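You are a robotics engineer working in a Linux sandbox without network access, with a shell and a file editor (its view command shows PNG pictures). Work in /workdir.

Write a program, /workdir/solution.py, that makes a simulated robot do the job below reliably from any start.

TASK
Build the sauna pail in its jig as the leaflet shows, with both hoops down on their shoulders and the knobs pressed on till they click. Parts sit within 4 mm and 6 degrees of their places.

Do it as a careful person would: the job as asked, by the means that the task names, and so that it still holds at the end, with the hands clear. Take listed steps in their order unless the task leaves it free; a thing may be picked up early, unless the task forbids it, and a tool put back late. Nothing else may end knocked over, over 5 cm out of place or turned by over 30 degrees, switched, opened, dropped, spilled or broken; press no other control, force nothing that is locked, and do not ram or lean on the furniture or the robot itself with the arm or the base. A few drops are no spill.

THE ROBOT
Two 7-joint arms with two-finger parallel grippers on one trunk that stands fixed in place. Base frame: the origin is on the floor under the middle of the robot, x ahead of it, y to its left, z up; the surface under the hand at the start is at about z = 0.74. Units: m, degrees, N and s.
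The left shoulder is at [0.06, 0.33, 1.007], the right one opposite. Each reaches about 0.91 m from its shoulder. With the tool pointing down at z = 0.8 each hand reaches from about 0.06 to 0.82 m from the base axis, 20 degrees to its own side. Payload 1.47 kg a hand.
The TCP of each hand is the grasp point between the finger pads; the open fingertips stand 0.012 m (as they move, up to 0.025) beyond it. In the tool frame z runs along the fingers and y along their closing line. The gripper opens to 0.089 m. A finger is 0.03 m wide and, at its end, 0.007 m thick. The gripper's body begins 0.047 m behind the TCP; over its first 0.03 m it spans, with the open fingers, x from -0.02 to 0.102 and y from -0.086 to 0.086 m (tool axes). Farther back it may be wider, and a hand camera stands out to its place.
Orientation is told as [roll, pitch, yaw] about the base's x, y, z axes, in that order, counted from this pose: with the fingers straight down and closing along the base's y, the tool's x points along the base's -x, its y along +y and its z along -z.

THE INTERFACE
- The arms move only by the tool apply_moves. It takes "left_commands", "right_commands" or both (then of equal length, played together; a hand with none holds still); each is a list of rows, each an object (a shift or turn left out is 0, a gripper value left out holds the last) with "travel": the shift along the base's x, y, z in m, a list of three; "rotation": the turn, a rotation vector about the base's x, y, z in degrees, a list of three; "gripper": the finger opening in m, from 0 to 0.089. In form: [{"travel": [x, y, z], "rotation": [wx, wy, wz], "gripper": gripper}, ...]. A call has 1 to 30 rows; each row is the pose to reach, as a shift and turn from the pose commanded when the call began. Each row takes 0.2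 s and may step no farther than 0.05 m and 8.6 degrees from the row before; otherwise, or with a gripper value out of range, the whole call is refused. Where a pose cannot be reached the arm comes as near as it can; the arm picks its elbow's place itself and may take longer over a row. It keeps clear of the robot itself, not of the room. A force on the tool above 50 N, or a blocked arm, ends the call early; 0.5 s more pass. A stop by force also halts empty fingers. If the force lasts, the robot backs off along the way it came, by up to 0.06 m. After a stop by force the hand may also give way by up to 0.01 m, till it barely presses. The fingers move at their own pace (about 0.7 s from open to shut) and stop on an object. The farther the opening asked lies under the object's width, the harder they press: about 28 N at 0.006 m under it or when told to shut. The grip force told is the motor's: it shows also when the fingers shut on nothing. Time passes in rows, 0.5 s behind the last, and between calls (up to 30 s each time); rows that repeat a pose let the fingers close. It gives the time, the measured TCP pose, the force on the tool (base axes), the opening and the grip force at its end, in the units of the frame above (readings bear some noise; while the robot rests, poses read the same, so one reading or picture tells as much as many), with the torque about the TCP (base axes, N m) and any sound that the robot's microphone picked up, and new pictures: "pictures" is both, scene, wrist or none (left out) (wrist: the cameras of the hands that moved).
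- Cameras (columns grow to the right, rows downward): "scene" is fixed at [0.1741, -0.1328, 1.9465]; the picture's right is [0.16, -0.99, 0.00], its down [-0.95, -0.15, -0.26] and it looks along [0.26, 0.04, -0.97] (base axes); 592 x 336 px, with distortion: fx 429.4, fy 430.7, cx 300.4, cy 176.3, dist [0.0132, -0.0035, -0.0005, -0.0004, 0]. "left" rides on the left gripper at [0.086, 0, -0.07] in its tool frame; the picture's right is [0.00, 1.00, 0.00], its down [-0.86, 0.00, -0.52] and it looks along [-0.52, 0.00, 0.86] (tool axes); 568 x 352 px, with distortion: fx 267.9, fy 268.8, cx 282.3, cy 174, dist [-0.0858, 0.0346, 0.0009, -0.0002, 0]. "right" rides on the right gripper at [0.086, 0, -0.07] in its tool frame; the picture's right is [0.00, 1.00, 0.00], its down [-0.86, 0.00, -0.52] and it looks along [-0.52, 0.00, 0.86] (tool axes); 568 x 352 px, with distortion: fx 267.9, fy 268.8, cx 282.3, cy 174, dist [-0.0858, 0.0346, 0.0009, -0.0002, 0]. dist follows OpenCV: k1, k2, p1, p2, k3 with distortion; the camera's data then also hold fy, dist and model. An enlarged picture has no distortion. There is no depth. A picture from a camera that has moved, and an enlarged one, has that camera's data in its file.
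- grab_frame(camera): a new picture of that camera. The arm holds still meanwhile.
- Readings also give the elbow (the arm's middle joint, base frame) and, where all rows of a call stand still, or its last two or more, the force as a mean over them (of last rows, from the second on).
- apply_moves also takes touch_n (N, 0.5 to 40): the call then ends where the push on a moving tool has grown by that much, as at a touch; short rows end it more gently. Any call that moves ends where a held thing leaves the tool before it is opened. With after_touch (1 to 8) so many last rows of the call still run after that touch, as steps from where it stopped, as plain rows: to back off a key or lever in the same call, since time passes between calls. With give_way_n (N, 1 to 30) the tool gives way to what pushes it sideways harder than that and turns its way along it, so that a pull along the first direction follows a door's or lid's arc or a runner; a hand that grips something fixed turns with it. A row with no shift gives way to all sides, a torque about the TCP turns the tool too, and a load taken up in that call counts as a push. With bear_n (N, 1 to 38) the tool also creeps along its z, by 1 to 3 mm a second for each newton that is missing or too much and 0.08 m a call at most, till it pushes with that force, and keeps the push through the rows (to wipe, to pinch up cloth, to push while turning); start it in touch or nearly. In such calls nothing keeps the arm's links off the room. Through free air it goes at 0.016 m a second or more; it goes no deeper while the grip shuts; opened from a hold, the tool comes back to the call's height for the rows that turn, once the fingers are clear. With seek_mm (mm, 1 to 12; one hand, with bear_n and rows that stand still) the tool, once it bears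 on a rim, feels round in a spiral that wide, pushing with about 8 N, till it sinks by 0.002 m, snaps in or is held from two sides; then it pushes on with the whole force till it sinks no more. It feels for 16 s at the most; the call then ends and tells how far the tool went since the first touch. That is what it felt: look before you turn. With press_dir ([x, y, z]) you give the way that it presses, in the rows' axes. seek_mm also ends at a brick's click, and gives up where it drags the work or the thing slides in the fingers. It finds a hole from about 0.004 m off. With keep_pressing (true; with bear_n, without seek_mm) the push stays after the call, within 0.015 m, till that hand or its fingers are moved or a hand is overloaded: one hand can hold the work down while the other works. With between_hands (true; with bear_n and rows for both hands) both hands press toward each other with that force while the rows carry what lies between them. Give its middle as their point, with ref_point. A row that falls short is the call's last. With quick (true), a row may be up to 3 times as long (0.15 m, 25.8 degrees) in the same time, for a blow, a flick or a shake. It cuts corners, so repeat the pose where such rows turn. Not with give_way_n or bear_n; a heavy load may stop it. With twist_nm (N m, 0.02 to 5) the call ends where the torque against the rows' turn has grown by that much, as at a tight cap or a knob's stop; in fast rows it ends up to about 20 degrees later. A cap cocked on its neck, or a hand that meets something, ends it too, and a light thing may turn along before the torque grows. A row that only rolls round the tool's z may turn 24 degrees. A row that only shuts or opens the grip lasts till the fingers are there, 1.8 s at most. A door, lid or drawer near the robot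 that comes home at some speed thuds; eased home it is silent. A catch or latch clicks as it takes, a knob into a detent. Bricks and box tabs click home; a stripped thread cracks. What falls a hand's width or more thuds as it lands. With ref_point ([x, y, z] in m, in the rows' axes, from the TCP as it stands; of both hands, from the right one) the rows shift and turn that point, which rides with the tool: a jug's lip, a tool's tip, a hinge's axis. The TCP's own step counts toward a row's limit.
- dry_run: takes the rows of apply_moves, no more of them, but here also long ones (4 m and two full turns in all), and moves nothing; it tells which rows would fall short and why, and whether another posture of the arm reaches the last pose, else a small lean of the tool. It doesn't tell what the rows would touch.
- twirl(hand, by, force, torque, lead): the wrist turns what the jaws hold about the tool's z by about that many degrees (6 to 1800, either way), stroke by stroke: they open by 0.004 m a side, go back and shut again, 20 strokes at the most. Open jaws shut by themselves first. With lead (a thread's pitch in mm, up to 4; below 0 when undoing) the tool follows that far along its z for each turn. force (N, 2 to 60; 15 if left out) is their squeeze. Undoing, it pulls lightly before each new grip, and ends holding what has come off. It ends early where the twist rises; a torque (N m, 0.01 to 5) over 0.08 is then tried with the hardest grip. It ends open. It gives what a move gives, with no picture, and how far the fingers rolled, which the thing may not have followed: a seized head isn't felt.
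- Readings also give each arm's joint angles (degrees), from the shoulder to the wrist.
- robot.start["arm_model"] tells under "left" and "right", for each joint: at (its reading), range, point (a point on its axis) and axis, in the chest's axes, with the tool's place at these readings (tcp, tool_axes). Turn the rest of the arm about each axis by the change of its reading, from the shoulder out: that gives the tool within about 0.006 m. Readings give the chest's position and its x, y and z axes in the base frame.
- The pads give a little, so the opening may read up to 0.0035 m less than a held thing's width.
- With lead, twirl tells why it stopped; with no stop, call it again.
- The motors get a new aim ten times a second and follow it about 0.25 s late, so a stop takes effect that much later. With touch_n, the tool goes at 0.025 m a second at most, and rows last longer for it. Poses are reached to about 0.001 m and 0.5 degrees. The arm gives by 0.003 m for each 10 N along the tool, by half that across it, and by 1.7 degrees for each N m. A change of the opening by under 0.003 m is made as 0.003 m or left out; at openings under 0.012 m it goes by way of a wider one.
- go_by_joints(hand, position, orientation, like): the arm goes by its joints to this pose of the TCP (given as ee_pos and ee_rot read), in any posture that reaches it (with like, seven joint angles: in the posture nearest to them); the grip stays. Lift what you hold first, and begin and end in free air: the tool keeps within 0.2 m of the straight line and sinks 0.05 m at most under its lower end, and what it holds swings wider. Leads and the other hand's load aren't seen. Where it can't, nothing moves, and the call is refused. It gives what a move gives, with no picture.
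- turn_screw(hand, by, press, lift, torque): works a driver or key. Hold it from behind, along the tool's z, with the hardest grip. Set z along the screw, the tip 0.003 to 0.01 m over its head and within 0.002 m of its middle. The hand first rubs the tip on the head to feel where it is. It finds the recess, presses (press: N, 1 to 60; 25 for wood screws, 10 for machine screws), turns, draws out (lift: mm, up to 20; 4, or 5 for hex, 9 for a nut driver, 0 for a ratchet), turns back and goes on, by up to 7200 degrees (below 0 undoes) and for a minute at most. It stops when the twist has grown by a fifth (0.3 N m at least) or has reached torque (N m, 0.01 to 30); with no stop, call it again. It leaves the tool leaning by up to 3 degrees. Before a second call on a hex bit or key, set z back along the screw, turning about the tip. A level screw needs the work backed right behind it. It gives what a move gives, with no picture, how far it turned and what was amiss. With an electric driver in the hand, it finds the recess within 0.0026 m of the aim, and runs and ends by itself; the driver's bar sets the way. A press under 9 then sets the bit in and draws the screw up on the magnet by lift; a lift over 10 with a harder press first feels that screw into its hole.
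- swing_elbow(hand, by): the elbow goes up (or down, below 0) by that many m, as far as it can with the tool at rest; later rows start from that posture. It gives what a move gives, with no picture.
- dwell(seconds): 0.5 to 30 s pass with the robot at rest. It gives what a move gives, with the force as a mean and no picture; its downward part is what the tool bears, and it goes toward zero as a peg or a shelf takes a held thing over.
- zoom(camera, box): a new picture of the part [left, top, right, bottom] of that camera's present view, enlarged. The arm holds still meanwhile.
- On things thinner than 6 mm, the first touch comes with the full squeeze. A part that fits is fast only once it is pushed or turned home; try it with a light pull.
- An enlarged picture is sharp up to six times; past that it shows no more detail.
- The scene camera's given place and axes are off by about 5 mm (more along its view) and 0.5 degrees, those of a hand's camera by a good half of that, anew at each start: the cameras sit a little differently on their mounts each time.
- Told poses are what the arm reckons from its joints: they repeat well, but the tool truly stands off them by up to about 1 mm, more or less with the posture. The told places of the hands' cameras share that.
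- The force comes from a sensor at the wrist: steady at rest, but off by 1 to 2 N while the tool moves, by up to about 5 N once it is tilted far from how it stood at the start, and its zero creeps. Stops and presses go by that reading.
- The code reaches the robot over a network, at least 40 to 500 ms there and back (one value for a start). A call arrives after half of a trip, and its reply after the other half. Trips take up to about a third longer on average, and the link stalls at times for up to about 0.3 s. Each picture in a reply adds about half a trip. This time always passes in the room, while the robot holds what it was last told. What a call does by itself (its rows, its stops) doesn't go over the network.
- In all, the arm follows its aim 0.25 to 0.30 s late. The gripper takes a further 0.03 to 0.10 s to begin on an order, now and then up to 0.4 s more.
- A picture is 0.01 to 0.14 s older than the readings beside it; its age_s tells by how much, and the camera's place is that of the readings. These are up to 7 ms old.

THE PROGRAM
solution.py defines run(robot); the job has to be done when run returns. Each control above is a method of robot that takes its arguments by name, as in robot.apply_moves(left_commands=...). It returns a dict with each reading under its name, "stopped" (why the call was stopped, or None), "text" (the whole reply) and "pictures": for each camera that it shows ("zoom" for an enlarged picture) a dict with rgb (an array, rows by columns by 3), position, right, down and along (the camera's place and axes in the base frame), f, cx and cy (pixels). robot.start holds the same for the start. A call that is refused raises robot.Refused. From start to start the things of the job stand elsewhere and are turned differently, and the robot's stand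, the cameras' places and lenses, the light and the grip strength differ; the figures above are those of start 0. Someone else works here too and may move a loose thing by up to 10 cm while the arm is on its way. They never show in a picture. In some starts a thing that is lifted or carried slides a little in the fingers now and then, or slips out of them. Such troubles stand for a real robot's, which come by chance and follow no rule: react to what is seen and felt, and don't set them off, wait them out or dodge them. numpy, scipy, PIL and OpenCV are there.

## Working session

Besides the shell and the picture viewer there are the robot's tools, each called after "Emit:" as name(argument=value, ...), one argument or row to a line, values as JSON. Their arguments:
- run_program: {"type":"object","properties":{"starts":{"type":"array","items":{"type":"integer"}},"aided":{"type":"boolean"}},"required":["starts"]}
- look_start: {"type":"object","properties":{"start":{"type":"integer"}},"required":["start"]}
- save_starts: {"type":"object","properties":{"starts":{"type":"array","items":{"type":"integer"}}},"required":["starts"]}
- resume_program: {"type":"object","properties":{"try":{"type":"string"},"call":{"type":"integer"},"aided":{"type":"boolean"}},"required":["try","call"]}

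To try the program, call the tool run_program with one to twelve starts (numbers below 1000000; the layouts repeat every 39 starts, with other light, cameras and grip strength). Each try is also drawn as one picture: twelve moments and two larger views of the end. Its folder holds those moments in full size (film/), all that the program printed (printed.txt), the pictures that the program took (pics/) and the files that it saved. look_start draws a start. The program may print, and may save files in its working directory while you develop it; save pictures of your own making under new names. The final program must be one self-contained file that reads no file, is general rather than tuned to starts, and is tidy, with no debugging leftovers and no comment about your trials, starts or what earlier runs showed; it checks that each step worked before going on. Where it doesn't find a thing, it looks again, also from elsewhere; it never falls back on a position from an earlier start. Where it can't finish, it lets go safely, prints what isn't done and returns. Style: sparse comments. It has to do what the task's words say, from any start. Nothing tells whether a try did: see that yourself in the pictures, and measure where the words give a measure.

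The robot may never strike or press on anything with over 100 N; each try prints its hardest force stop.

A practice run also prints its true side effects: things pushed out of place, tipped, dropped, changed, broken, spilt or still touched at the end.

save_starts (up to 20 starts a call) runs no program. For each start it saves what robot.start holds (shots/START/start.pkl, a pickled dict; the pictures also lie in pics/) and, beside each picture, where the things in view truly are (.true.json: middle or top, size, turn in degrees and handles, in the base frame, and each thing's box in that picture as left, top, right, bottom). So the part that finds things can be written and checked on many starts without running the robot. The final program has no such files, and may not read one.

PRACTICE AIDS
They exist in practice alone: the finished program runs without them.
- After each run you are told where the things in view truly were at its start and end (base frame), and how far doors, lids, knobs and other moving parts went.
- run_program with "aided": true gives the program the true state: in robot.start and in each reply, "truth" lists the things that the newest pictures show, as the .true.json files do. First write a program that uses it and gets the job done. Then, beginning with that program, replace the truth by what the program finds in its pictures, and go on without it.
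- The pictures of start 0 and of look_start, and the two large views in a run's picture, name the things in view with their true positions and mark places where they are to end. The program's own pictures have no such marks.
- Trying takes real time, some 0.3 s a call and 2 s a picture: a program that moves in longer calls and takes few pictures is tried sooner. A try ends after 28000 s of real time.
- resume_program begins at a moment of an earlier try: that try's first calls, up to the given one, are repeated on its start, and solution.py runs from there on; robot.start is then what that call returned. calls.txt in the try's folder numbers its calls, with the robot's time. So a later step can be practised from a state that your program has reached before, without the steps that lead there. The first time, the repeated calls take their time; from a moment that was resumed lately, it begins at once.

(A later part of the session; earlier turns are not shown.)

```bash
cd /workdir && cat src/j_job.py dev.py x1.py
```

```text
# ---------------------------------------------------------------- building the pail

SLOTS = (0, 7, 13, 8, 12, 9, 11, 10, 1, 6, 2, 5, 3, 4)
HOLE = (APOTHEM + PEG_X) * MM
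PEG_HEIGHT = (TALL_HEIGHT - NECK_TOP) * MM
SEARCH = np.r_[[[0, 0, 0]], circle(1.5, 0, 6), circle(3, 0, 10)] * MM


class Builder(Handler):

    def slot(self, k):
        return self.scene.jig @ pose(R=rz(90 + k * PITCH)) @ pose(np.array([APOTHEM, 0, GROOVE_FLOOR]) * MM)

    def places(self):
        """Each part's kind and pose in the finished pail, in the leaflet's order."""
        def over(height, x=0.0):
            return self.scene.jig @ pose(R=rz(90)) @ pose([x, 0, (GROOVE_FLOOR + height) * MM])
        return [('short' if k % 7 else 'tall', self.slot(k)) for k in SLOTS] + \
               [(kind, over(SHOULDER[kind])) for kind in HOOPS] + [('bar', over(NECK_TOP))] + \
               [('knob', over(NECK_TOP + BAR_HEIGHT, x)) for x in (HOLE, -HOLE)]

    def built_at(self, kind, T):
        return next((t for t in self.scene.built if t.kind == kind and gap(t.T, T)[0] < 0.015), None)

    def done(self, kind, T):
        thing = self.built_at(kind, T)
        return bool(thing and thing.seated)

    def staves(self):
        return [thing for thing in self.scene.built if thing.kind in STAVES]

    def confirm(self, thing, visit):
        """Counts a part that was just let go as built, and checks that it stands where it should."""
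        scene = self.scene
        scene.built.append(thing)
        self.rig.rest()
        view = self.rig.picture(visit.hand)
        seen = Thing(thing.kind, thing.T)
        view.stage(scene.things[:scene.things.index(thing)] + scene.loose + [seen])
        quality = refine([seen], [view], (1, 1, 1, 1.5, 2, 1), (3, 2, 1), thing.T)
        print('  placed', round(quality, 2), ((inv(thing.T) @ seen.T)[:3, 3] / MM).round(1), rotvec((inv(thing.T) @ seen.T)[:3, :3]).round(1))  # DEV
        self.note('placed', view)  # DEV
        self.rig.go(visit.hand, *visit.empty[0][2:])
        if quality < 0.12 or not fits(seen, thing.T):
            raise Mishap(f'a {NAMES[thing.kind]} does not seem to be in its place')

    def examine(self):
        """Looks at the pail from three sides and measures each part in it."""
        rig, scene = self.rig, self.scene
        self.mark('examine')  # DEV
        centre, views = scene.jig[:3, 3], []
        hand = min(HANDS, key=lambda hand: hand in self.parked)
        self.rise(hand)
        rig.grip(hand, 0.089)
        for angle in (180, 60, -60, 120, -120):
            if len(views) < 3 and self.look(hand, centre + rz(angle * SIDE[hand]) @ [0.2, 0, 0.39], centre + 0.11 * UP):
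                views.append(rig.picture(hand, centre + np.r_[circle(101, 25), circle(75, 190)] * MM))
        if len(views) < 2:
            raise Mishap('the pail could not be looked at')
        count = len(scene.built)
        scene.measure_built(views)
        for view in views:  # DEV
            self.note('examine', view)  # DEV
        print('examined', [(t.kind[0], round(t.quality, 2), round(t.cover, 2), (put(inv(T) @ t.T, t.solid.middle * [1, 1, 2]) / MM - t.solid.middle * [1, 1, 2] / MM).round(1).tolist()) for k, T in self.places() for t in [self.built_at(k, T)] if t])  # DEV
        if len(scene.built) < count:
            raise Mishap('a part of the pail is not in its place')

    def visit_to(self, thing, spot, grasps, cost=lambda visit: 0):
        """The best visit of an empty hand to a part of the pail."""
        planner = Planner(self.rig.arm, self.scene)
        visits = [visit for hand in HANDS for found in planner.visits(hand, thing, spot, grasps).values() for visit in found]
        for visit in sorted(visits, key=lambda v: v.cost + v.grasp.cost + cost(v) + 0.5 * (v.hand in self.parked)):
            planner.passable(visit, thing)
            if visit.empty:
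                return visit
        raise Mishap(f'a {NAMES[thing.kind]} in the pail is out of reach')

    def fit_stave(self, kind, place):
        neighbours = [side for side in (1, -1) for thing in self.staves()
                      if 0.02 < side * put(inv(place), thing.T[:3, 3])[1] < 0.04 and gap(place, thing.T)[0] < 0.04]
        visit = self.fetch(kind, [place])
        aside = (0.008, -0.0015 * sum(neighbours)) if neighbours else (0, 0)
        self.confirm(self.insert(visit, self.scene.fixtures[:2], 0.0216, aside), visit)

    def straighten(self):
        """Stands up the staves that lean out so far that a hoop would catch on them."""
        for _ in range(3):
            self.examine()
            leaning = [(self.built_at(kind, T), T) for kind, T in self.places()[:14]]
            leaning = [(stave, T) for stave, T in leaning
                       if put(inv(T) @ stave.T, [0, 0, min(2 * stave.solid.middle[2], NECK_TOP * MM)])[0] > 0.0016]
            for stave, T in leaning:
                print('straighten', stave.kind)  # DEV
                visit = self.visit_to(stave, T, [grasp for grasp in GRASPS[stave.kind] if grasp.final])
                self.approach(visit)
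                self.close_on(visit, T @ pose(R=ry(-0.3)) @ visit.grasp.T)
                self.withdraw(visit.hand, visit.grasp.opening)
                self.rig.go(visit.hand, *visit.empty[0][2:])
                stave.T = T
            if not leaning:
                return

    def set_hoop(self, kind, place):
        """The fingers don't fit between hoop and staves, so the hoop is let go at their top and slides down."""
        rig, scene = self.rig, self.scene
        self.straighten()
        visit = self.fetch(kind, [scene.jig @ pose([0, 0, 0.131])])
        hand, height = visit.hand, self.carry(visit, 0.095)
        for y in np.array([0, 0, 2, -2, 3.5, -3.5]) * MM:
            goal = self.sight(self.inspect(hand), self.staves(), visit.spot)
            rig.arrive(hand, self.tool_for(shifted(goal, [0, y, height])))
            self.lower(hand, shifted(goal, [0, y, 0]), step=0.004)
            self.inspect(hand)
            if tilt(self.part_pose(hand)) < 3 and self.part_pose(hand)[2, 3] < goal[2, 3] + 0.003:
                rig.arrive(hand, self.tool_for(goal))
                self.mark('drop')  # DEV
                scene.built.append(self.release(visit, place))
                rig.go(hand, *visit.empty[0][2:])
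                return scene.built[-1]
            rig.go(hand, shifted(rig.tool(hand), (goal[2, 3] + height - self.part_pose(hand)[2, 3]) * UP), step=0.01)
        raise Mishap(f'the {NAMES[kind]} would not go over the staves')

    def fit_hoop(self, kind, place):
        hoop = next((thing for thing in self.scene.built if thing.kind == kind), None) or self.set_hoop(kind, place)
        for off in (0, 0, 100, -100, 0):
            self.examine()
            hoop.seated = fits(hoop, place)
            if hoop.seated:
                return
            self.press_hoop(hoop, place, off)
        raise Mishap(f'the {NAMES[kind]} would not go down')

    def press_hoop(self, hoop, place, off):
        """Pushes a hoop down with the shut fingers, this many degrees round from its highest point."""
        rig = self.rig
        toward = heading(-hoop.T[:, 2]) + off
        visit = self.visit_to(hoop, hoop.T, PRESSES[hoop.kind], lambda v: abs(wrap(heading(v.spot[:, 0]) - toward)) / 8)
        print('press', hoop.kind, round(toward), round(heading(visit.spot[:, 0])))  # DEV
        self.approach(visit)
        rig.grip(visit.hand, 0)
        rig.go(visit.hand, visit.tool @ pose(-0.01 * UP), step=0.01)
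        seated = pose(place[:3, 3], rz(heading(visit.spot[:, 0]))) @ visit.grasp.T
        rig.move(visit.hand, visit.tool, shifted(seated, -0.005 * UP), step=0.002, touch_n=15)
        print('  pressed to', (rig.tool(visit.hand)[:3, 3] - seated[:3, 3]).round(4) / MM)  # DEV
        rig.go(visit.hand, *visit.empty[0][1:])
        hoop.T = place

    def find_pegs(self, visit, height):
        """The tops of both pegs, seen past the held bar from either side of it; the one under the camera first."""
        rig, hand, views = self.rig, visit.hand, []
        talls = sorted((t for t in self.staves() if t.kind == 'tall'), key=lambda t: -t.middle @ rig.tool(hand)[:3, 0])
        for y in (0.058, -0.058):
            rig.move(hand, self.tool_for(visit.spot @ pose([0, y, height])))
            views.append(self.inspect(hand, put(visit.spot, box(-80, 80, -14, 14, -25, 25)).reshape(-1, 3) * MM))
        pegs = []
        for tall in talls:
            necks = [Thing('neck', tall.T @ pose(R=rx(a) @ ry(b))) for a, b in ((0, 0), (1, 0), (-1, 0), (0, 1), (0, -1))]
            for neck in necks:
                for view in views:
                    view.stage([t for t in self.scene.things if t is not tall] + [neck, Thing('bar', view.tool @ self.held.T)])
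                neck.quality = refine([neck], views, (0, 0, 0.5, 1.5, 1.5, 1), (2.5, 1.5, 1, 0.6), tall.T, most=200)
            neck = max(necks, key=lambda neck: neck.quality)
            pegs.append(put(neck.T, np.array([PEG_X, 0, TALL_HEIGHT]) * MM))
            print('  peg', round(neck.quality, 2), (put(inv(visit.spot), pegs[-1]) / MM).round(1))  # DEV
        return pegs

    def fit_bar(self, kind, place):
        """One hole goes on its peg first, and draws that peg along while the other hole is brought over the other."""
        rig = self.rig
        visit = self.fetch(kind, [place])
        hand, height = visit.hand, self.carry(visit, 0.045)
        first, second = self.find_pegs(visit, height)
        way = np.sign((first - second) @ visit.spot[:3, 0])

        def across(a, b):
            x = unit(a - b) * way
            y = unit(np.cross(UP, x))
            return pose(a - way * HOLE * x, np.array([x, y, np.cross(x, y)]).T)

        rig.go(hand, self.tool_for(across(first + 0.015 * UP, second + 0.015 * UP)))
        self.inspect(hand)
        for offset in SEARCH:
            rig.arrive(hand, self.tool_for(across(first + offset + 0.003 * UP, second + 0.012 * UP)), step=0.004)
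            if self.lower(hand, across(first + offset - 0.005 * UP, second + 0.004 * UP), touch=2.5, step=0.001) < 0.002:
                break
        else:
            raise Mishap('the handle bar would not go on the first peg')
        for offset in SEARCH:
            drawn = second + offset + 2 * HOLE * unit(first - second - offset)
            rig.arrive(hand, self.tool_for(across(drawn - 0.006 * UP, second + offset + 0.003 * UP)), step=0.002)
            if self.lower(hand, across(drawn - 0.012 * UP, second + offset - 0.005 * UP), touch=3, step=0.001) < 0.002:
                break
        else:
            raise Mishap('the handle bar would not go on the second peg')
        self.lower(hand, shifted(visit.spot, -0.004 * UP), touch=8)
        self.confirm(self.release(visit, visit.spot), visit)

    def set_knob(self, place):
        """Leaves a knob loose on its peg."""
        rig = self.rig
        visit = self.fetch('knob', [place])
        hand, height = visit.hand, self.carry(visit, 0.035)
        holders = [t for t in self.scene.built if t.kind == 'bar' or t.kind == 'tall' and gap(t.T, place)[0] < 0.2]
        for attempt, offset in enumerate(SEARCH):
            if attempt % 7 == 0:
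                rig.go(hand, self.tool_for(shifted(visit.spot, height * UP)), step=0.005)
                goal = self.sight(self.inspect(hand, put(place, circle(30, -10) * MM)), holders, visit.spot)
            rig.arrive(hand, self.tool_for(shifted(goal, offset + 0.014 * UP)), step=0.005)
            if self.lower(hand, shifted(goal, offset - 0.002 * UP), touch=3, step=0.001) < 0.008:
                self.confirm(self.release(visit, goal), visit)
                return self.scene.built[-1]
        raise Mishap('a knob would not go on its peg')

    def fit_knob(self, kind, place):
        """The knob would slide in the grip, so the shut fingers press on its top."""
        rig, clicks = self.rig, self.rig.clicks
        knob = self.built_at(kind, place) or self.set_knob(place)
        if rig.clicks == clicks:
            self.mark('press')  # DEV
            visit = self.visit_to(knob, levelled(knob.T), PRESSES[kind])
            view = self.approach(visit)[-1].stage(self.scene.things)
            tool = self.sight(view, [t for t in self.scene.built if t.kind == 'bar' or t is knob], visit.spot) @ visit.grasp.T
            rig.grip(visit.hand, 0)
            rig.arrive(visit.hand, tool, step=0.01)
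            rig.press(visit.hand, shifted(tool, -0.014 * UP), 39)
            rig.move(visit.hand, *visit.empty[0][1:])
        knob.seated = rig.clicks > clicks
        if not knob.seated:
            raise Mishap('a knob did not click')

    def take_stock(self, attempt):
        scene = self.scene
        self.mark('stock')  # DEV
        if not scene.fixtures:
            self.park('left')
            self.find_jig()
        self.survey((0, 20, -20)[attempt % 3])
        if scene.missing():
            print('missing', scene.missing())  # DEV
            self.survey((-25, -20, 0)[attempt % 3], more=True)
        for kind, place in self.places():
            for thing in [t for t in scene.loose if t.kind == kind]:
                if scene.encircles(thing) if kind in HOOPS else fits(thing, place):
                    scene.loose.remove(thing)
                    scene.built.append(thing)
        print('stock', len(scene.built), 'built; missing', scene.missing(), [(t.kind, t.middle.round(3).tolist(), round(tilt(t.T)), round(t.quality, 2), round(t.cover, 2)) for t in scene.loose if tilt(t.T) > 1])  # DEV

    def undone(self):
        """The places that have no part yet, or one that is off."""
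        if not self.scene.fixtures:
            return [(kind, None) for kind in self.scene.missing()]
        return [(kind, T) for kind, T in self.places() if not self.done(kind, T) or not fits(self.built_at(kind, T), T, 4)]

    def build(self):
        steps = {'short': self.fit_stave, 'tall': self.fit_stave, 'wide': self.fit_hoop, 'narrow': self.fit_hoop,
                 'bar': self.fit_bar, 'knob': self.fit_knob}
        best, stuck = 0, 0
        for attempt in range(25):
            try:
                self.let_go()
                self.take_stock(attempt)
                for kind, place in self.places():
                    if not self.done(kind, place):
                        steps[kind](kind, place)
                return self.examine()
            except Mishap as mishap:
                print(f'Looking again: {mishap}.')
            best, stuck = max(best, len(self.scene.built)), 0 if len(self.scene.built) > best else stuck + 1
            if stuck > 4:
                return

    def finish(self):
        self.let_go()
        for hand in HANDS:
            with contextlib.suppress(Mishap):
                self.park(hand)
        undone = [NAMES[kind] for kind, _ in self.undone()]
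        print('Not in place: ' + ', '.join(undone) + '.' if undone else 'The pail is built.')


def run(robot):
    builder = Builder(robot)
    try:
        builder.build()
    finally:
        builder.finish()


import pickle,traceback,time
np.set_printoptions(suppress=True,legacy='1.25')
def _draw(view,k=1.5):
    im=cv2.resize(view.rgb,None,fx=k,fy=k,interpolation=cv2.INTER_CUBIC)
    for t in view.staged:
        i,o=visible_edges(t,view,500)
        if len(i)==0: continue
        uv=(view.project(put(t.T,t.solid.edge[i]))+0.5)*k-0.5
        for p,q in zip(uv,o): cv2.circle(im,(int(p[0]*16),int(p[1]*16)),13,(0,255,0) if q else (0,120,255),-1,cv2.LINE_AA,4)
    return im
_N=[0];_LOG=[];_CALLS=[0]
def _note(self,tag,view):
    _N[0]+=1;cv2.imwrite(f'n{_N[0]:03d}_{tag}.jpg',_draw(view)[...,::-1])
Looker.note=_note
def _state(b):
    S=b.scene;f=lambda ts:[(t.kind,t.T,t.quality,t.cover) for t in ts]
    return dict(fixtures=f(S.fixtures),built=f(S.built),loose=f(S.loose),outline=S.outline,seated=[t.seated for t in S.built],parked=set(b.parked),held=b.held and f([b.held]),
                cams={h:dict(c.__dict__,mounts=list(c.mounts[:40]),swatches=list(c.swatches)) for h,c in b.rig.cameras.items()})
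class _Spy:
    def __init__(s,r): s.r=r;s.start=r.start;s.Refused=r.Refused;s.n=0;s.texts=[]
    def __getattr__(s,k):
        def f(**a):
            s.n+=1;o=getattr(s.r,k)(**a);s.texts.append((s.n,k,{x:y for x,y in a.items()},o['text']));return o
        return f
RESUME=None
def _restore(b,st):
    def f(ts):
        out=[]
        for k,T,q,c in ts: t=Thing(k,T);t.quality,t.cover=q,c;out.append(t)
        return out
    S=b.scene;S.fixtures,S.built,S.loose,S.outline=f(st['fixtures']),f(st['built']),f(st['loose']),st['outline']
    for t,x in zip(S.built,st.get('seated',[True]*19)): t.seated=x
    b.parked=set(st['parked']);b.held=f(st['held'])[0] if st['held'] else None
    for h,c in b.rig.cameras.items(): c.__dict__.update(st['cams'][h])
    b.__dict__.update(st.get('extra',{}))
def run(robot):
    spy=_Spy(robot)
    if RESUME:
        D=pickle.load(open(f'/workdir/runs/{RESUME[0]}/marks.pkl','rb'));spy.start={**D['start'],**robot.start};spy.n=RESUME[1]
    b=Builder(spy);rig=b.rig;ov=rig.view;marks={}
    if RESUME: _restore(b,D['marks'][RESUME[1]])
    def view(name,picture):
        _LOG.append(dict(cam=name,pic=picture,n=spy.n,st={k:v for k,v in rig.now.items() if k not in('pictures','truth','text')},tag='',state=_state(b) if b.scene.outline is not None else None))
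        return ov(name,picture)
    def mark(what=''):
        marks[spy.n]=_state(b);print(f'@{spy.n}',what,end=' ')
    rig.view=view;b.mark=mark
    import io,sys
    out=io.StringIO()
    try:
        with contextlib.redirect_stdout(out): MAIN(b)
    except Exception:
        print(traceback.format_exc()[-500:]);print(spy.texts[-1][3][:500])
    open('dev.txt','w').write(out.getvalue())
    import re
    ls=[re.sub(r'^.*?Looking again: ','',l)[:45] for l in out.getvalue().splitlines() if 'Looking again' in l]
    print([(l,len(list(g))) for l,g in itertools.groupby(ls)][:8]);print(out.getvalue().splitlines()[-1][-150:])
    import resource;print('clock',rig.now['clock'],'cpu',round(time.process_time()),'MB',resource.getrusage(0).ru_maxrss//1024)
    pickle.dump(_LOG,open('log.pkl','wb'));pickle.dump(dict(start={k:v for k,v in spy.start.items() if k!='pictures'},marks=marks,texts=spy.texts),open('marks.pkl','wb'))
def MAIN(b):
    try: b.build()
    finally: b.finish()

RESUME=('024_start180',562)
def MAIN(b):
    S,rig=b.scene,b.rig
    t=[t for t in S.loose if t.kind=='short'][0]
    gs=[Grasp((13,0,55),R@[-1,0,0],s*R@[0,0,1],0) for s in (1,-1) for R in (np.eye(3),rz(15),rz(-15))]
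    v=b.visit_to(t,t.T,gs);h=v.hand
    b.approach(v);rig.grip(h,0)
    rig.move(h,shifted(v.tool,-0.005*UP),step=0.004,touch_n=3)
    print(v.tool[:3,3],rig.tool(h)[:3,3],rig.force(h))
    for d in ([0.015,0.0,0],[0.015,0.015,0],[0,0.015,0]):
        print(rig.move(h,shifted(rig.tool(h),d),step=0.003,bear_n=5,press_dir=[0,0,-1]),rig.tool(h)[:3,3],rig.force(h))
    rig.move(h,shifted(rig.tool(h),0.05*UP))
    b.note('drag',rig.picture(h).stage(S.things));print(t.middle)
```

```bash
cd /workdir && cat src/e_scene.py
```

```text
# ---------------------------------------------------------------- finding things

KIT = {'short': 12, 'tall': 2, 'wide': 1, 'narrow': 1, 'bar': 1, 'knob': 2}
STAVES, HOOPS = ('short', 'tall'), ('wide', 'narrow')
FREE = (5, 5, 5, 6, 6, 6)
VOXEL = 0.004
HALF_TURNS = (np.eye(3), rz(180), rx(180), ry(180))


def top_view(views, points, colour):
    """The mean odds of a colour at these points, over the views that have them in sight."""
    total, count = np.zeros(points.shape[:-1]).ravel(), 0.05
    for view in views:
        v, u, _, seen = view.pixels(points.reshape(-1, 3))
        total, count = total + view.odds[colour][v, u] / 255 * seen, count + seen
    return (total / count).reshape(points.shape[:-1]).astype(np.float32)


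def nearest_views(thing, views, count):
    points = thing.skin()[::20]
    worth = [view.shows(thing, points).mean() * np.sqrt(view.f[0]) / np.linalg.norm(view.T[:3, 3] - thing.middle)
             for view in views]
    return [views[i] for i in np.argsort(worth)[::-1][:count] if worth[i] > 0]


def flipped(thing, R):
    middle = thing.solid.middle
    return Thing(thing.kind, thing.T @ pose(middle - R @ middle, R))


def frame_about(axis):
    """A rotation whose z is this axis and whose x points as far up as it can."""
    y = unit(np.cross(axis, UP) + [1e-6, 0, 0])
    return np.array([np.cross(y, axis), y, axis]).T


def tilt(T):
    return np.degrees(np.arccos(np.clip(T[2, 2], -1, 1)))


def levelled(T):
    return pose(T[:3, 3], rz(heading(T[:2, 0] + [T[1, 1], -T[0, 1]])))


def fits(thing, place, within=3.0):
    """Whether a part sits in a place of the pail, to so many mm; a hoop's whole rim has to be down."""
    T, middle = inv(place) @ thing.T, thing.solid.middle
    off = np.linalg.norm(put(T, middle) - middle) / MM
    if thing.kind in HOOPS:
        return off < within and T[2, 3] / MM + HOOP_RADIUS[thing.kind] * np.radians(tilt(T)) < within + 0.5
    yaw = 0 if thing.kind == 'knob' else wrap(heading(T[:, 0]), 180 if thing.kind == 'bar' else 360)
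    return off < within and max(tilt(T), abs(yaw)) < 1.5 * within


class Scene:
    """Where the jig, the racks, the leaflet, the table and the parts are."""

    def __init__(self):
        self.outline = None
        self.fixtures, self.built, self.loose, self.blocked = [], [], [], []
        self.random = np.random.default_rng(1)

    @property
    def things(self):
        return self.fixtures + self.built + self.loose

    @property
    def jig(self):
        return self.fixtures[0].T

    @property
    def table(self):
        return self.jig[2, 3]

    def stage(self, views):
        return [view.stage(self.things) for view in views]

    def find_jig(self, views):
        """A pale disc in a brown ring."""
        points = grid((0.1, 0.95), (-0.6, 0.6), TABLE + 0.029, 0.004)
        r = np.hypot(*np.mgrid[-25:26, -25:26]) * 4
        disc, ring = (np.float32(mask / mask.sum()) for mask in (r < 64, (r > 73) & (r < 98)))
        score = np.minimum(cv2.filter2D(top_view(views, points, PALE), -1, disc),
                           cv2.filter2D(top_view(views, points, BROWN), -1, ring))
        if score.max() < 0.45:
            return False
        self.fixtures = [Thing(kind, pose([*points.reshape(-1, 3)[score.argmax(), :2], TABLE])) for kind in JIG]
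        self.fit_jig(views, (12, 8, 5), (), 0)
        return True

    def fit_jig(self, views, reaches, cameras, yaw=3):
        fitted = [thing for thing in self.fixtures if thing.kind in ('base', 'rim', 'rack')]
        quality = refine(fitted, self.stage(views), (10, 10, 0, 0, 0, yaw), reaches, self.jig, cameras, 100)
        self.fixtures[2].T = self.jig
        return quality

    def find_racks(self, views):
        """Long brown blocks near the jig, with felt around them."""
        step, (x, y) = 0.004, self.jig[:2, 3]
        points = grid((x - 0.36, x + 0.36), (y - 0.5, y + 0.5), self.table + 0.02, step)
        brown = (top_view(views, points, BROWN) - top_view(views, points, FELT))
        brown *= np.linalg.norm(points[..., :2] - (x, y), axis=-1) > 0.108
        cells = np.stack(np.mgrid[-48:49, -48:49], -1) * step
        yaws, scores = np.arange(-90, 90, 2.0), []
        for yaw in yaws:
            out = (np.abs(cells @ rz(yaw)[:2, :2]) - SOLIDS['rack'].corners.max(0)[:2]).max(-1)
            block, border = (mask / mask.sum() for mask in (out < 0, (out > 0.004) & (out < 0.025)))
            scores.append(cv2.filter2D(brown, -1, np.float32(block - 0.7 * border), borderType=0))
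        scores = np.array(scores)
        scores *= np.minimum(1, self.inset(points) / 0.03).clip(0)
        for _ in range(2):
            k, i, j = np.unravel_index(scores.argmax(), scores.shape)
            T = pose([*points[i, j, :2], self.table], rz(yaws[k]))
            if scores[k, i, j] > 0.45:
                racks = [Thing('rack', T @ pose([slide, 0, 0])) for slide in (0, -0.008, 0.008)]
                fits = [refine([rack], self.stage(views), (6, 6, 0, 0, 0, 3), (6, 3, 2)) for rack in racks]
                self.fixtures.append(racks[np.argmax(fits)])
            scores[:, (np.abs(put(inv(T), points)[..., :2]) < (0.3, 0.06)).all(-1)] = 0

    def find_heading(self, views):
        """The base's corners give the jig's heading up to a stave's width; the racks along it tell which one holds."""
        base = self.fixtures[0]
        rough = [heading(thing.T[:, 0]) for thing in self.fixtures if thing.kind == 'rack'] or [0.0]
        turned = [Thing('base', pose(base.T[:3, 3], rz(np.mean(rough) + yaw))) for yaw in np.arange(-12, 13, 4.0)]
        fits = [refine([thing], self.stage(views), (0.5, 0.5, 0, 0, 0, 3), (2, 1.5), thing.T) for thing in turned]
        yaw = np.mean(rough) + wrap(heading(turned[np.argmax(fits)].T[:, 0]) - np.mean(rough), PITCH)
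        self.fixtures[:3] = [Thing(kind, pose(base.T[:3, 3], rz(yaw))) for kind in JIG]

    def find_table(self, views):
        points = grid((0.0, 1.3), (-1.2, 1.2), self.table, 0.008)
        felt = ndimage.binary_opening(top_view(views, points, FELT) > 0.62, iterations=2)
        labels, _ = ndimage.label(felt)
        abreast = np.abs(put(inv(self.jig), points)[..., 0]) < 0.1
        sizes = np.bincount(labels[abreast & felt])
        spots = put(inv(self.jig), points[np.isin(labels, np.flatnonzero(sizes > 0.1 * sizes.max()))])
        low, high = np.percentile(spots[:, :2], [0.3, 99.7], axis=0)
        self.outline = low, high

    def inset(self, points):
        """How far inside the table's edge these points are."""
        spots = put(inv(self.jig), points)[..., :2]
        return np.minimum(spots - self.outline[0], self.outline[1] - spots).min(-1)

    def find_leaflet(self, views):
        """A leaning sheet beyond the jig: white, or brownish in shade."""
        s, t = (a.ravel() for a in np.meshgrid(np.arange(-0.17, 0.6, 0.06), np.arange(-0.27, 0.28, 0.02)))
        points = s[:, None] * SOLIDS['leaflet'].corners[4] * [1, 0, 1] + t[:, None] * [0, 1, 0]
        points[:, 2] = np.maximum(points[:, 2], 0)
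        sign = np.where((s > 0) & (np.abs(t) < 0.214), 1.0, -1.5)
        best = self.jig @ pose([0.26, 0, 0])
        for dx, dy, yaw in ((0.02, 0.04, 0), (0.005, 0.01, 4), (0.002, 0.003, 1)):
            poses = [best @ pose([i * dx, j * dy, 0], rz(k * yaw))
                     for i, j, k in itertools.product(range(-5, 6), range(-5, 6), range(-2, 3) if yaw else [0])]
            spots = np.array([put(T, points) for T in poses])
            best = poses[((top_view(views, spots, PAPER) + top_view(views, spots, BROWN)) @ sign).argmax()]
        self.fixtures.append(Thing('leaflet', best))

    def evidence(self, view):
        """Per pixel, how much better a pale, red or dark thing would account for it than the staged things do."""
        expected = np.array([thing.solid.colour for thing in view.staged] + [FELT], np.uint8)[view.label]
        expected[(view.label < 0) & (self.inset(self.ground(view)) < 0)] = PAPER
        odds = view.odds * np.float32(1 / 255)
        fitting = [odds[FELT], odds[PALE], odds[BROWN] + 0.3 * odds[DARK], odds[RED], odds[DARK] + odds[RED],
                   odds[PAPER] + odds[FELT] + 0.5 * (odds[PALE] + odds[RED] + odds[DARK])]
        fit = np.max([cv2.dilate(np.uint8(expected == c), None) * fitting[c] for c in range(6)], 0)
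        fit = np.maximum(fit, odds[FELT])
        gains = [np.log((mine + 0.05) / (fit + 0.05))
                 for mine in (odds[PALE], cv2.dilate(odds[RED], None), odds[DARK] + 0.3 * odds[RED])]
        return {colour: np.minimum(gain, 2 * gain) for colour, gain in zip((PALE, RED, DARK), gains)}

    def changed(self, view):
        """What in this view isn't as it was thought to be, if anything."""
        view.stage(self.things)
        for thing in self.loose:
            felt = view.felt[view.area(thing)]
            if len(felt) > (200 if thing.kind in HOOPS else 40) and felt.mean() > 0.6:
                return f'a {NAMES[thing.kind]} is gone'
        ground = self.ground(view)
        bare = (view.label < 0) & ~view.blind & (view.rgb[..., 2] < 235) & (self.inset(ground) > 0.02)
        bare = cv2.erode(np.uint8(bare), None, iterations=4) & (put(inv(self.fixtures[-1].T), ground)[..., 0] < -0.03)
        strange = cv2.erode(bare & np.uint8(view.odds[PALE] // 2 + view.odds[RED] // 2 > 100), None)
        return 'something has turned up' if strange.sum() > 150 else None

    def ground(self, view):
        """Where each pixel's ray meets the table's plane."""
        x, y = view.rays((0, 0), view.size)
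        ray = np.stack(np.broadcast_arrays(x, y, np.float32(1)), -1) @ view.T[:3, :3].T.astype(np.float32)
        return view.T[:3, 3] + ray * ((self.table - view.T[2, 3]) / np.minimum(ray[..., 2:], -1e-3))

    def volumes(self, views):
        """The mean evidence for each colour in a grid of voxels over the table."""
        origin, shape = self.jig[:3, 3] + [-0.34, -0.66, VOXEL / 2], (175, 330, 52)
        total, count = np.zeros((shape[2], *shape[:2], 3), np.float32), np.full((shape[2], *shape[:2]), 1.5, np.float32)
        i, j = np.indices(shape[:2], np.float32)
        for view in self.stage(views):
            limit = np.where(view.blind, 0, np.minimum(view.depth, 9)).astype(np.float32)
            view.gains = self.evidence(view)
            layers = cv2.merge([*view.gains.values(), limit])
            K = np.array([[view.f[0], 0, view.c[0]], [0, view.f[1], view.c[1]], [0, 0, 1]])
            P = K @ inv(view.T)[:3]
            for k in range(shape[2]):
                H = np.c_[P[:, 1] * VOXEL, P[:, 0] * VOXEL, P @ [*origin + UP * k * VOXEL, 1]]
                layer = cv2.warpPerspective(layers, H, shape[1::-1], flags=cv2.WARP_INVERSE_MAP | cv2.INTER_NEAREST)
                depth = np.float32(H[2, 0]) * j + np.float32(H[2, 1]) * i + np.float32(H[2, 2])
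                seen = (depth > 0.05) & (depth < layer[..., 3])
                total[k] += layer[..., :3] * seen[..., None]
                count[k] += seen
        return {colour: Volume(origin, (total[..., n] / count).transpose(1, 2, 0))
                for n, colour in enumerate((PALE, RED, DARK))}

    def missing(self):
        kinds = [thing.kind for thing in self.built + self.loose]
        return [kind for kind, count in KIT.items() for _ in range(count - kinds.count(kind))]

    def find_parts(self, views):
        """Adds the parts that these views show and that aren't known yet, then reconsiders the doubtful ones."""
        known, tried = list(self.loose), []
        for _ in range(3):
            before = len(self.loose)
            for colour, volume in self.volumes(views).items():
                failures = 0
                while failures < 2 + 3 * any(SOLIDS[kind].colour == colour for kind in self.missing()):
                    seed = volume.seed()
                    if seed is None:
                        break
                    if any(colour == c and np.linalg.norm(seed - p) < 0.01 for c, p in tried):
                        continue
                    thing = self.part_at(seed, [k for k in KIT if SOLIDS[k].colour == colour], volume, views)
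                    if thing:
                        volume.clear(thing)
                        self.loose.append(thing)
                        self.stage(views)
                    else:
                        failures += 1
                        tried.append((colour, seed))
            for thing in self.loose[before:]:
                if tilt(thing.T) > 1 or thing.quality < 0.3:
                    self.reconsider(thing, views)
            if len(self.loose) == before:
                break
        for kind, count in KIT.items():
            rivals = sorted((t for t in self.loose if t.kind == kind), key=lambda t: -(t in known) - t.quality * t.cover)
            for thing in rivals[count - sum(t.kind == kind for t in self.built):]:
                print('surplus', thing.kind, thing.middle.round(3), round(tilt(thing.T)), thing.quality, thing.cover)  # DEV
                self.loose.remove(thing)

    def on_jig(self, thing):
        return np.linalg.norm((thing.skin() - self.jig[:3, 3])[:, :2], axis=1).min() < 0.092

    def encircles(self, hoop):
        return np.linalg.norm((hoop.middle - self.jig[:3, 3])[:2]) < 0.015 and hoop.middle[2] < self.table + 0.135

    def cover(self, thing, views):
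        """How well the colours in these views bear a part out."""
        for view in views:
            view.gains = self.evidence(view.stage([other for other in self.things if other is not thing]))
        gain, area = np.sum([view.gain(thing) for view in views] + [(0, 1e-9)], 0)
        return gain / area

    def see_through(self, thing, views):
        """The share of a part's pixels that show the felt instead; pale wood in shade passes for brown."""
        felt = [view.felt[view.area(thing)] for view in self.stage(views)]
        return np.concatenate(felt + [[False]]).mean()

    def recheck(self, thing, views):
        """Fits a loose part afresh to some close views."""
        self.stage(views)
        thing.quality = self.settle(thing, views, (3, 2, 1))
        thing.cover = self.cover(thing, views)

    def measure_built(self, views, register=True):
        """Fits each part of the pail to the views, and forgets those that they don't show."""
        for view in self.stage(views) if register else ():
            rim = Thing('rim', self.jig)
            refine([rim], [view.stage([t for t in self.things if t.kind != 'rim'] + [rim])], (1, 1, 0, 0, 0, 0), (2, 1), most=300)
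            view.told = self.jig @ inv(rim.T) @ view.told
            view.patches.clear()
        for thing in list(self.built):
            near = nearest_views(thing, self.stage(views), 6)
            starts, leeway = [np.eye(4)], (1.5, 1.5, 4, 3, 3, 1)
            if thing.kind in STAVES:
                starts, leeway = [pose(R=ry(lean)) for lean in (0, 1.4, -1.4)], (0.5, 0.7, 0.7, 1.2, 1.5, 1)
            elif thing.kind in HOOPS:
                starts += [pose(0.007 * UP, turn(rz(yaw) @ [5, 0, 0])) for yaw in range(0, 360, 60)]
            guesses = [Thing(thing.kind, thing.T @ start) for start in starts]
            for view in near:
                view.stage([other for other in self.things if other is not thing])
            for guess in guesses:
                guess.quality = refine([guess], near, leeway, (3, 2, 1), guess.T)
            best = max(guesses, key=lambda guess: guess.quality + 0.02 * (guess is guesses[0]))
            thing.T, thing.quality = best.T, best.quality
            thing.cover = self.cover(thing, near)
            if self.see_through(thing, near) > 0.04 if thing.kind == 'short' else thing.cover < -0.5:
                print('dropping', thing.kind, thing.quality, thing.cover)  # DEV
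                self.built.remove(thing)
        self.stage(views)

    def part_at(self, seed, kinds, volume, views):
        """The part that best accounts for the evidence around this point, if any does."""
        found = [(*volume.search(kind, volume.guesses(kind, seed, self.table, self.random), self.random), kind)
                 for kind in kinds]
        guesses = []
        for score, T, kind in found:
            if score > max(0.2, 0.7 * max(f[0] for f in found)):
                guesses += [Thing(kind, volume.search(kind, flipped(Thing(kind, T), R).T[None], self.random, 0.4)[1])
                            for R in HALF_TURNS[:4 if kind in STAVES else 1]]
                guesses += self.rest_poses(Thing(kind, T))
        thing = guesses and self.best_of(guesses, views)
        if thing:
            core = put(thing.T, thing.solid.core)
            shared = max((other.solid.distance(put(inv(other.T), core)) < 0).mean() for other in self.things)
            if thing.quality > 0.18 and thing.cover > 0.3 and shared < 0.15 and not self.printed(thing):
                return thing

    def printed(self, thing):
        """Whether this is only a picture on the leaflet, or something behind it."""
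        spots = [put(inv(other.T), thing.middle) for other in self.fixtures if other.kind == 'leaflet']
        return any(x > 0.566 * z - 0.008 and abs(y) < 0.24 for x, y, z in spots)

    def rest_poses(self, thing):
        """The ways that a part near this pose could stand or lie."""
        axis, middle = thing.T[:3, 0 if thing.kind == 'bar' else 2], thing.middle
        if thing.kind == 'bar':
            turns = [frame_about(axis) @ ry(-90) @ rx(roll) for roll in (90, 180)]
        elif thing.kind in STAVES and abs(axis[2]) < 0.9:
            turns = [frame_about(way * axis) @ rz(roll) for way in (1, -1) for roll in (0, 180)]
        else:
            upright = [levelled(flipped(thing, R).T)[:3, :3] for R in HALF_TURNS[2 * (axis[2] < 0):][:2]]
            return [Thing(thing.kind, pose([*(middle - R @ thing.solid.middle)[:2], self.table], R))
                    for R in upright[:1 + (thing.kind in STAVES)]]
        return [Thing(thing.kind, pose(middle - R @ thing.solid.middle, R)) for R in turns]

    def reconsider(self, thing, views):
        """Tries the other ways that a part could lie, given all the rest."""
        self.loose.remove(thing)
        near = self.stage(nearest_views(thing, views, 8))
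        for view in near:
            view.gains = self.evidence(view)
        best = self.best_of([Thing(thing.kind, thing.T)] + self.rest_poses(thing), near)
        if thing.kind in STAVES and tilt(best.T) > 20:
            slides = [Thing(best.kind, best.T @ pose(slide * UP)) for slide in (0, -0.025, -0.012, 0.012, 0.025)]
            best = self.best_of(slides, near)
            best = self.best_of([flipped(best, R @ rz(roll)) for R in HALF_TURNS for roll in (0, 90)], near)
            best = self.best_of([Thing(best.kind, best.T @ pose([x, y, 0])) for x, y in
                                 ((0, 0), (0.007, 0), (-0.007, 0), (0, 0.008), (0, -0.008))], near)
        thing.T, thing.quality, thing.cover = best.T, best.quality, best.cover
        self.loose.append(thing)
        self.stage(views)

    def best_of(self, guesses, views, reaches=(6, 4, 2.5, 1.5)):
        near = nearest_views(guesses[0], views, 8)
        worth = []
        for thing in guesses:
            thing.quality = self.settle(thing, near, reaches)
            gain, area = np.sum([view.gain(thing) for view in near] + [(0, 1e-9)], 0)
            sunk = self.table - put(thing.T, thing.solid.corners)[:, 2].min()
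            thing.cover = gain / area
            likely = 0.5 if thing.kind not in STAVES and tilt(thing.T) > 1 else 0.7 if sunk > 0.004 else 1
            worth.append(likely * thing.quality * max(gain, 0))
        return guesses[np.argmax(worth)]

    def settle(self, thing, views, reaches):
        """Fits a loose part to the views; one that all but stands on the table is stood on it."""
        if thing.kind not in STAVES and thing.T[2, 2] < -0.7:
            thing.T = flipped(thing, rx(180)).T
        standing = tilt(thing.T) < 0.5 and abs(thing.T[2, 3] - self.table) < MM
        quality = refine([thing], views, (5, 5, 0.2, 0, 0, 6) if standing else FREE, reaches)
        if tilt(thing.T) < 2.5 and abs(thing.T[2, 3] - self.table) < 0.004:
            middle, thing.T = thing.middle, levelled(thing.T)
            thing.T[:3, 3] += np.r_[(middle - thing.middle)[:2], self.table - thing.T[2, 3]]
            quality = 1.1 * refine([thing], views, (3, 3, 0.2, 0, 0, 5), reaches[-2:])
        return quality


class Volume:
    """Evidence for one colour, voxel by voxel."""

    def __init__(self, origin, values):
        self.origin, self.values = origin, np.ascontiguousarray(np.maximum(values, -1.5))
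        self.cells = np.argwhere(self.values > 0.5)
        self.density = ndimage.uniform_filter(np.maximum(self.values, 0), 3)[tuple(self.cells.T)]

    def seed(self):
        """The densest spot that hasn't been handed out yet."""
        if len(self.cells) and self.density.max() > 0.3:
            cell = self.cells[self.density.argmax()]
            self.density[np.abs(self.cells - cell).max(1) < 5] = 0
            return self.origin + cell * VOXEL

    def clear(self, thing):
        points = put(inv(thing.T), self.origin + self.cells * VOXEL)
        near = np.flatnonzero(np.linalg.norm(points - thing.solid.middle, axis=1) < thing.solid.radius + 0.02)
        distance = thing.solid.distance(points[near])
        self.density[near[distance < 0.008]] = 0
        self.values[tuple(self.cells[near[distance < 0.003]].T)] = -0.5

    def score(self, points, poses):
        cells = (poses[:, :3, :3] @ points.T + (poses[:, :3, 3] - self.origin)[..., None]) / VOXEL
        cells = np.rint(cells).astype(np.int32).transpose(1, 0, 2)
        values = self.values.take(np.ravel_multi_index(cells, self.values.shape, mode='clip'))
        return np.where(cells[2] < 0, -1.5, values).mean(1)

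    def guesses(self, kind, seed, table, random, n=3000):
        """Poses through the seed: a third standing on the table, a third lying flat, a third any way."""
        core = SOLIDS[kind].core
        poses = np.tile(np.eye(4), (n, 1, 1))
        angles = np.c_[random.choice([0, 90, 180], n), np.full(n, 90 * (kind in STAVES)), random.uniform(0, 360, n)]
        angles[::3, :2] = 0
        angles[1::3, :2] = random.uniform(0, 360, (n // 3, 2)) if kind not in HOOPS else random.normal(0, 8, (n // 3, 2))
        poses[:, :3, :3] = Rotation.from_euler('zyz', angles, degrees=True).as_matrix()
        poses[:, :3, 3] = seed - np.einsum('nij,nj->ni', poses[:, :3, :3], core[random.integers(len(core), size=n)])
        poses[::3, 2, 3] = table
        return poses

    def search(self, kind, poses, random, boldness=1.0):
        """The best score and pose that a random search from these poses finds."""
        solid = SOLIDS[kind]
        scores = self.score(solid.core[::3], poses)
        for size in boldness * np.array([1, 0.8, 0.6, 0.45, 0.3, 0.2, 0.15]):
            parents = np.repeat(poses[np.argsort(scores)[-10:]], 40 if len(poses) > 1 else 400, 0)
            steps = np.tile(np.eye(4), (len(parents), 1, 1))
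            angles = random.normal(0, size, (len(parents), 3)) * ([8, 8, 25] if kind in STAVES else [8, 6, 8])
            steps[:, :3, :3] = Rotation.from_rotvec(angles, degrees=True).as_matrix()
            steps[:, :3, 3] = random.normal(0, 0.006 * size, (len(parents), 3))
            steps[:, :3, 3] += solid.middle - steps[:, :3, :3] @ solid.middle
            steps[::40] = np.eye(4)
            poses = parents @ steps
            scores = self.score(solid.core, poses)
        return scores.max(), poses[scores.argmax()]
```

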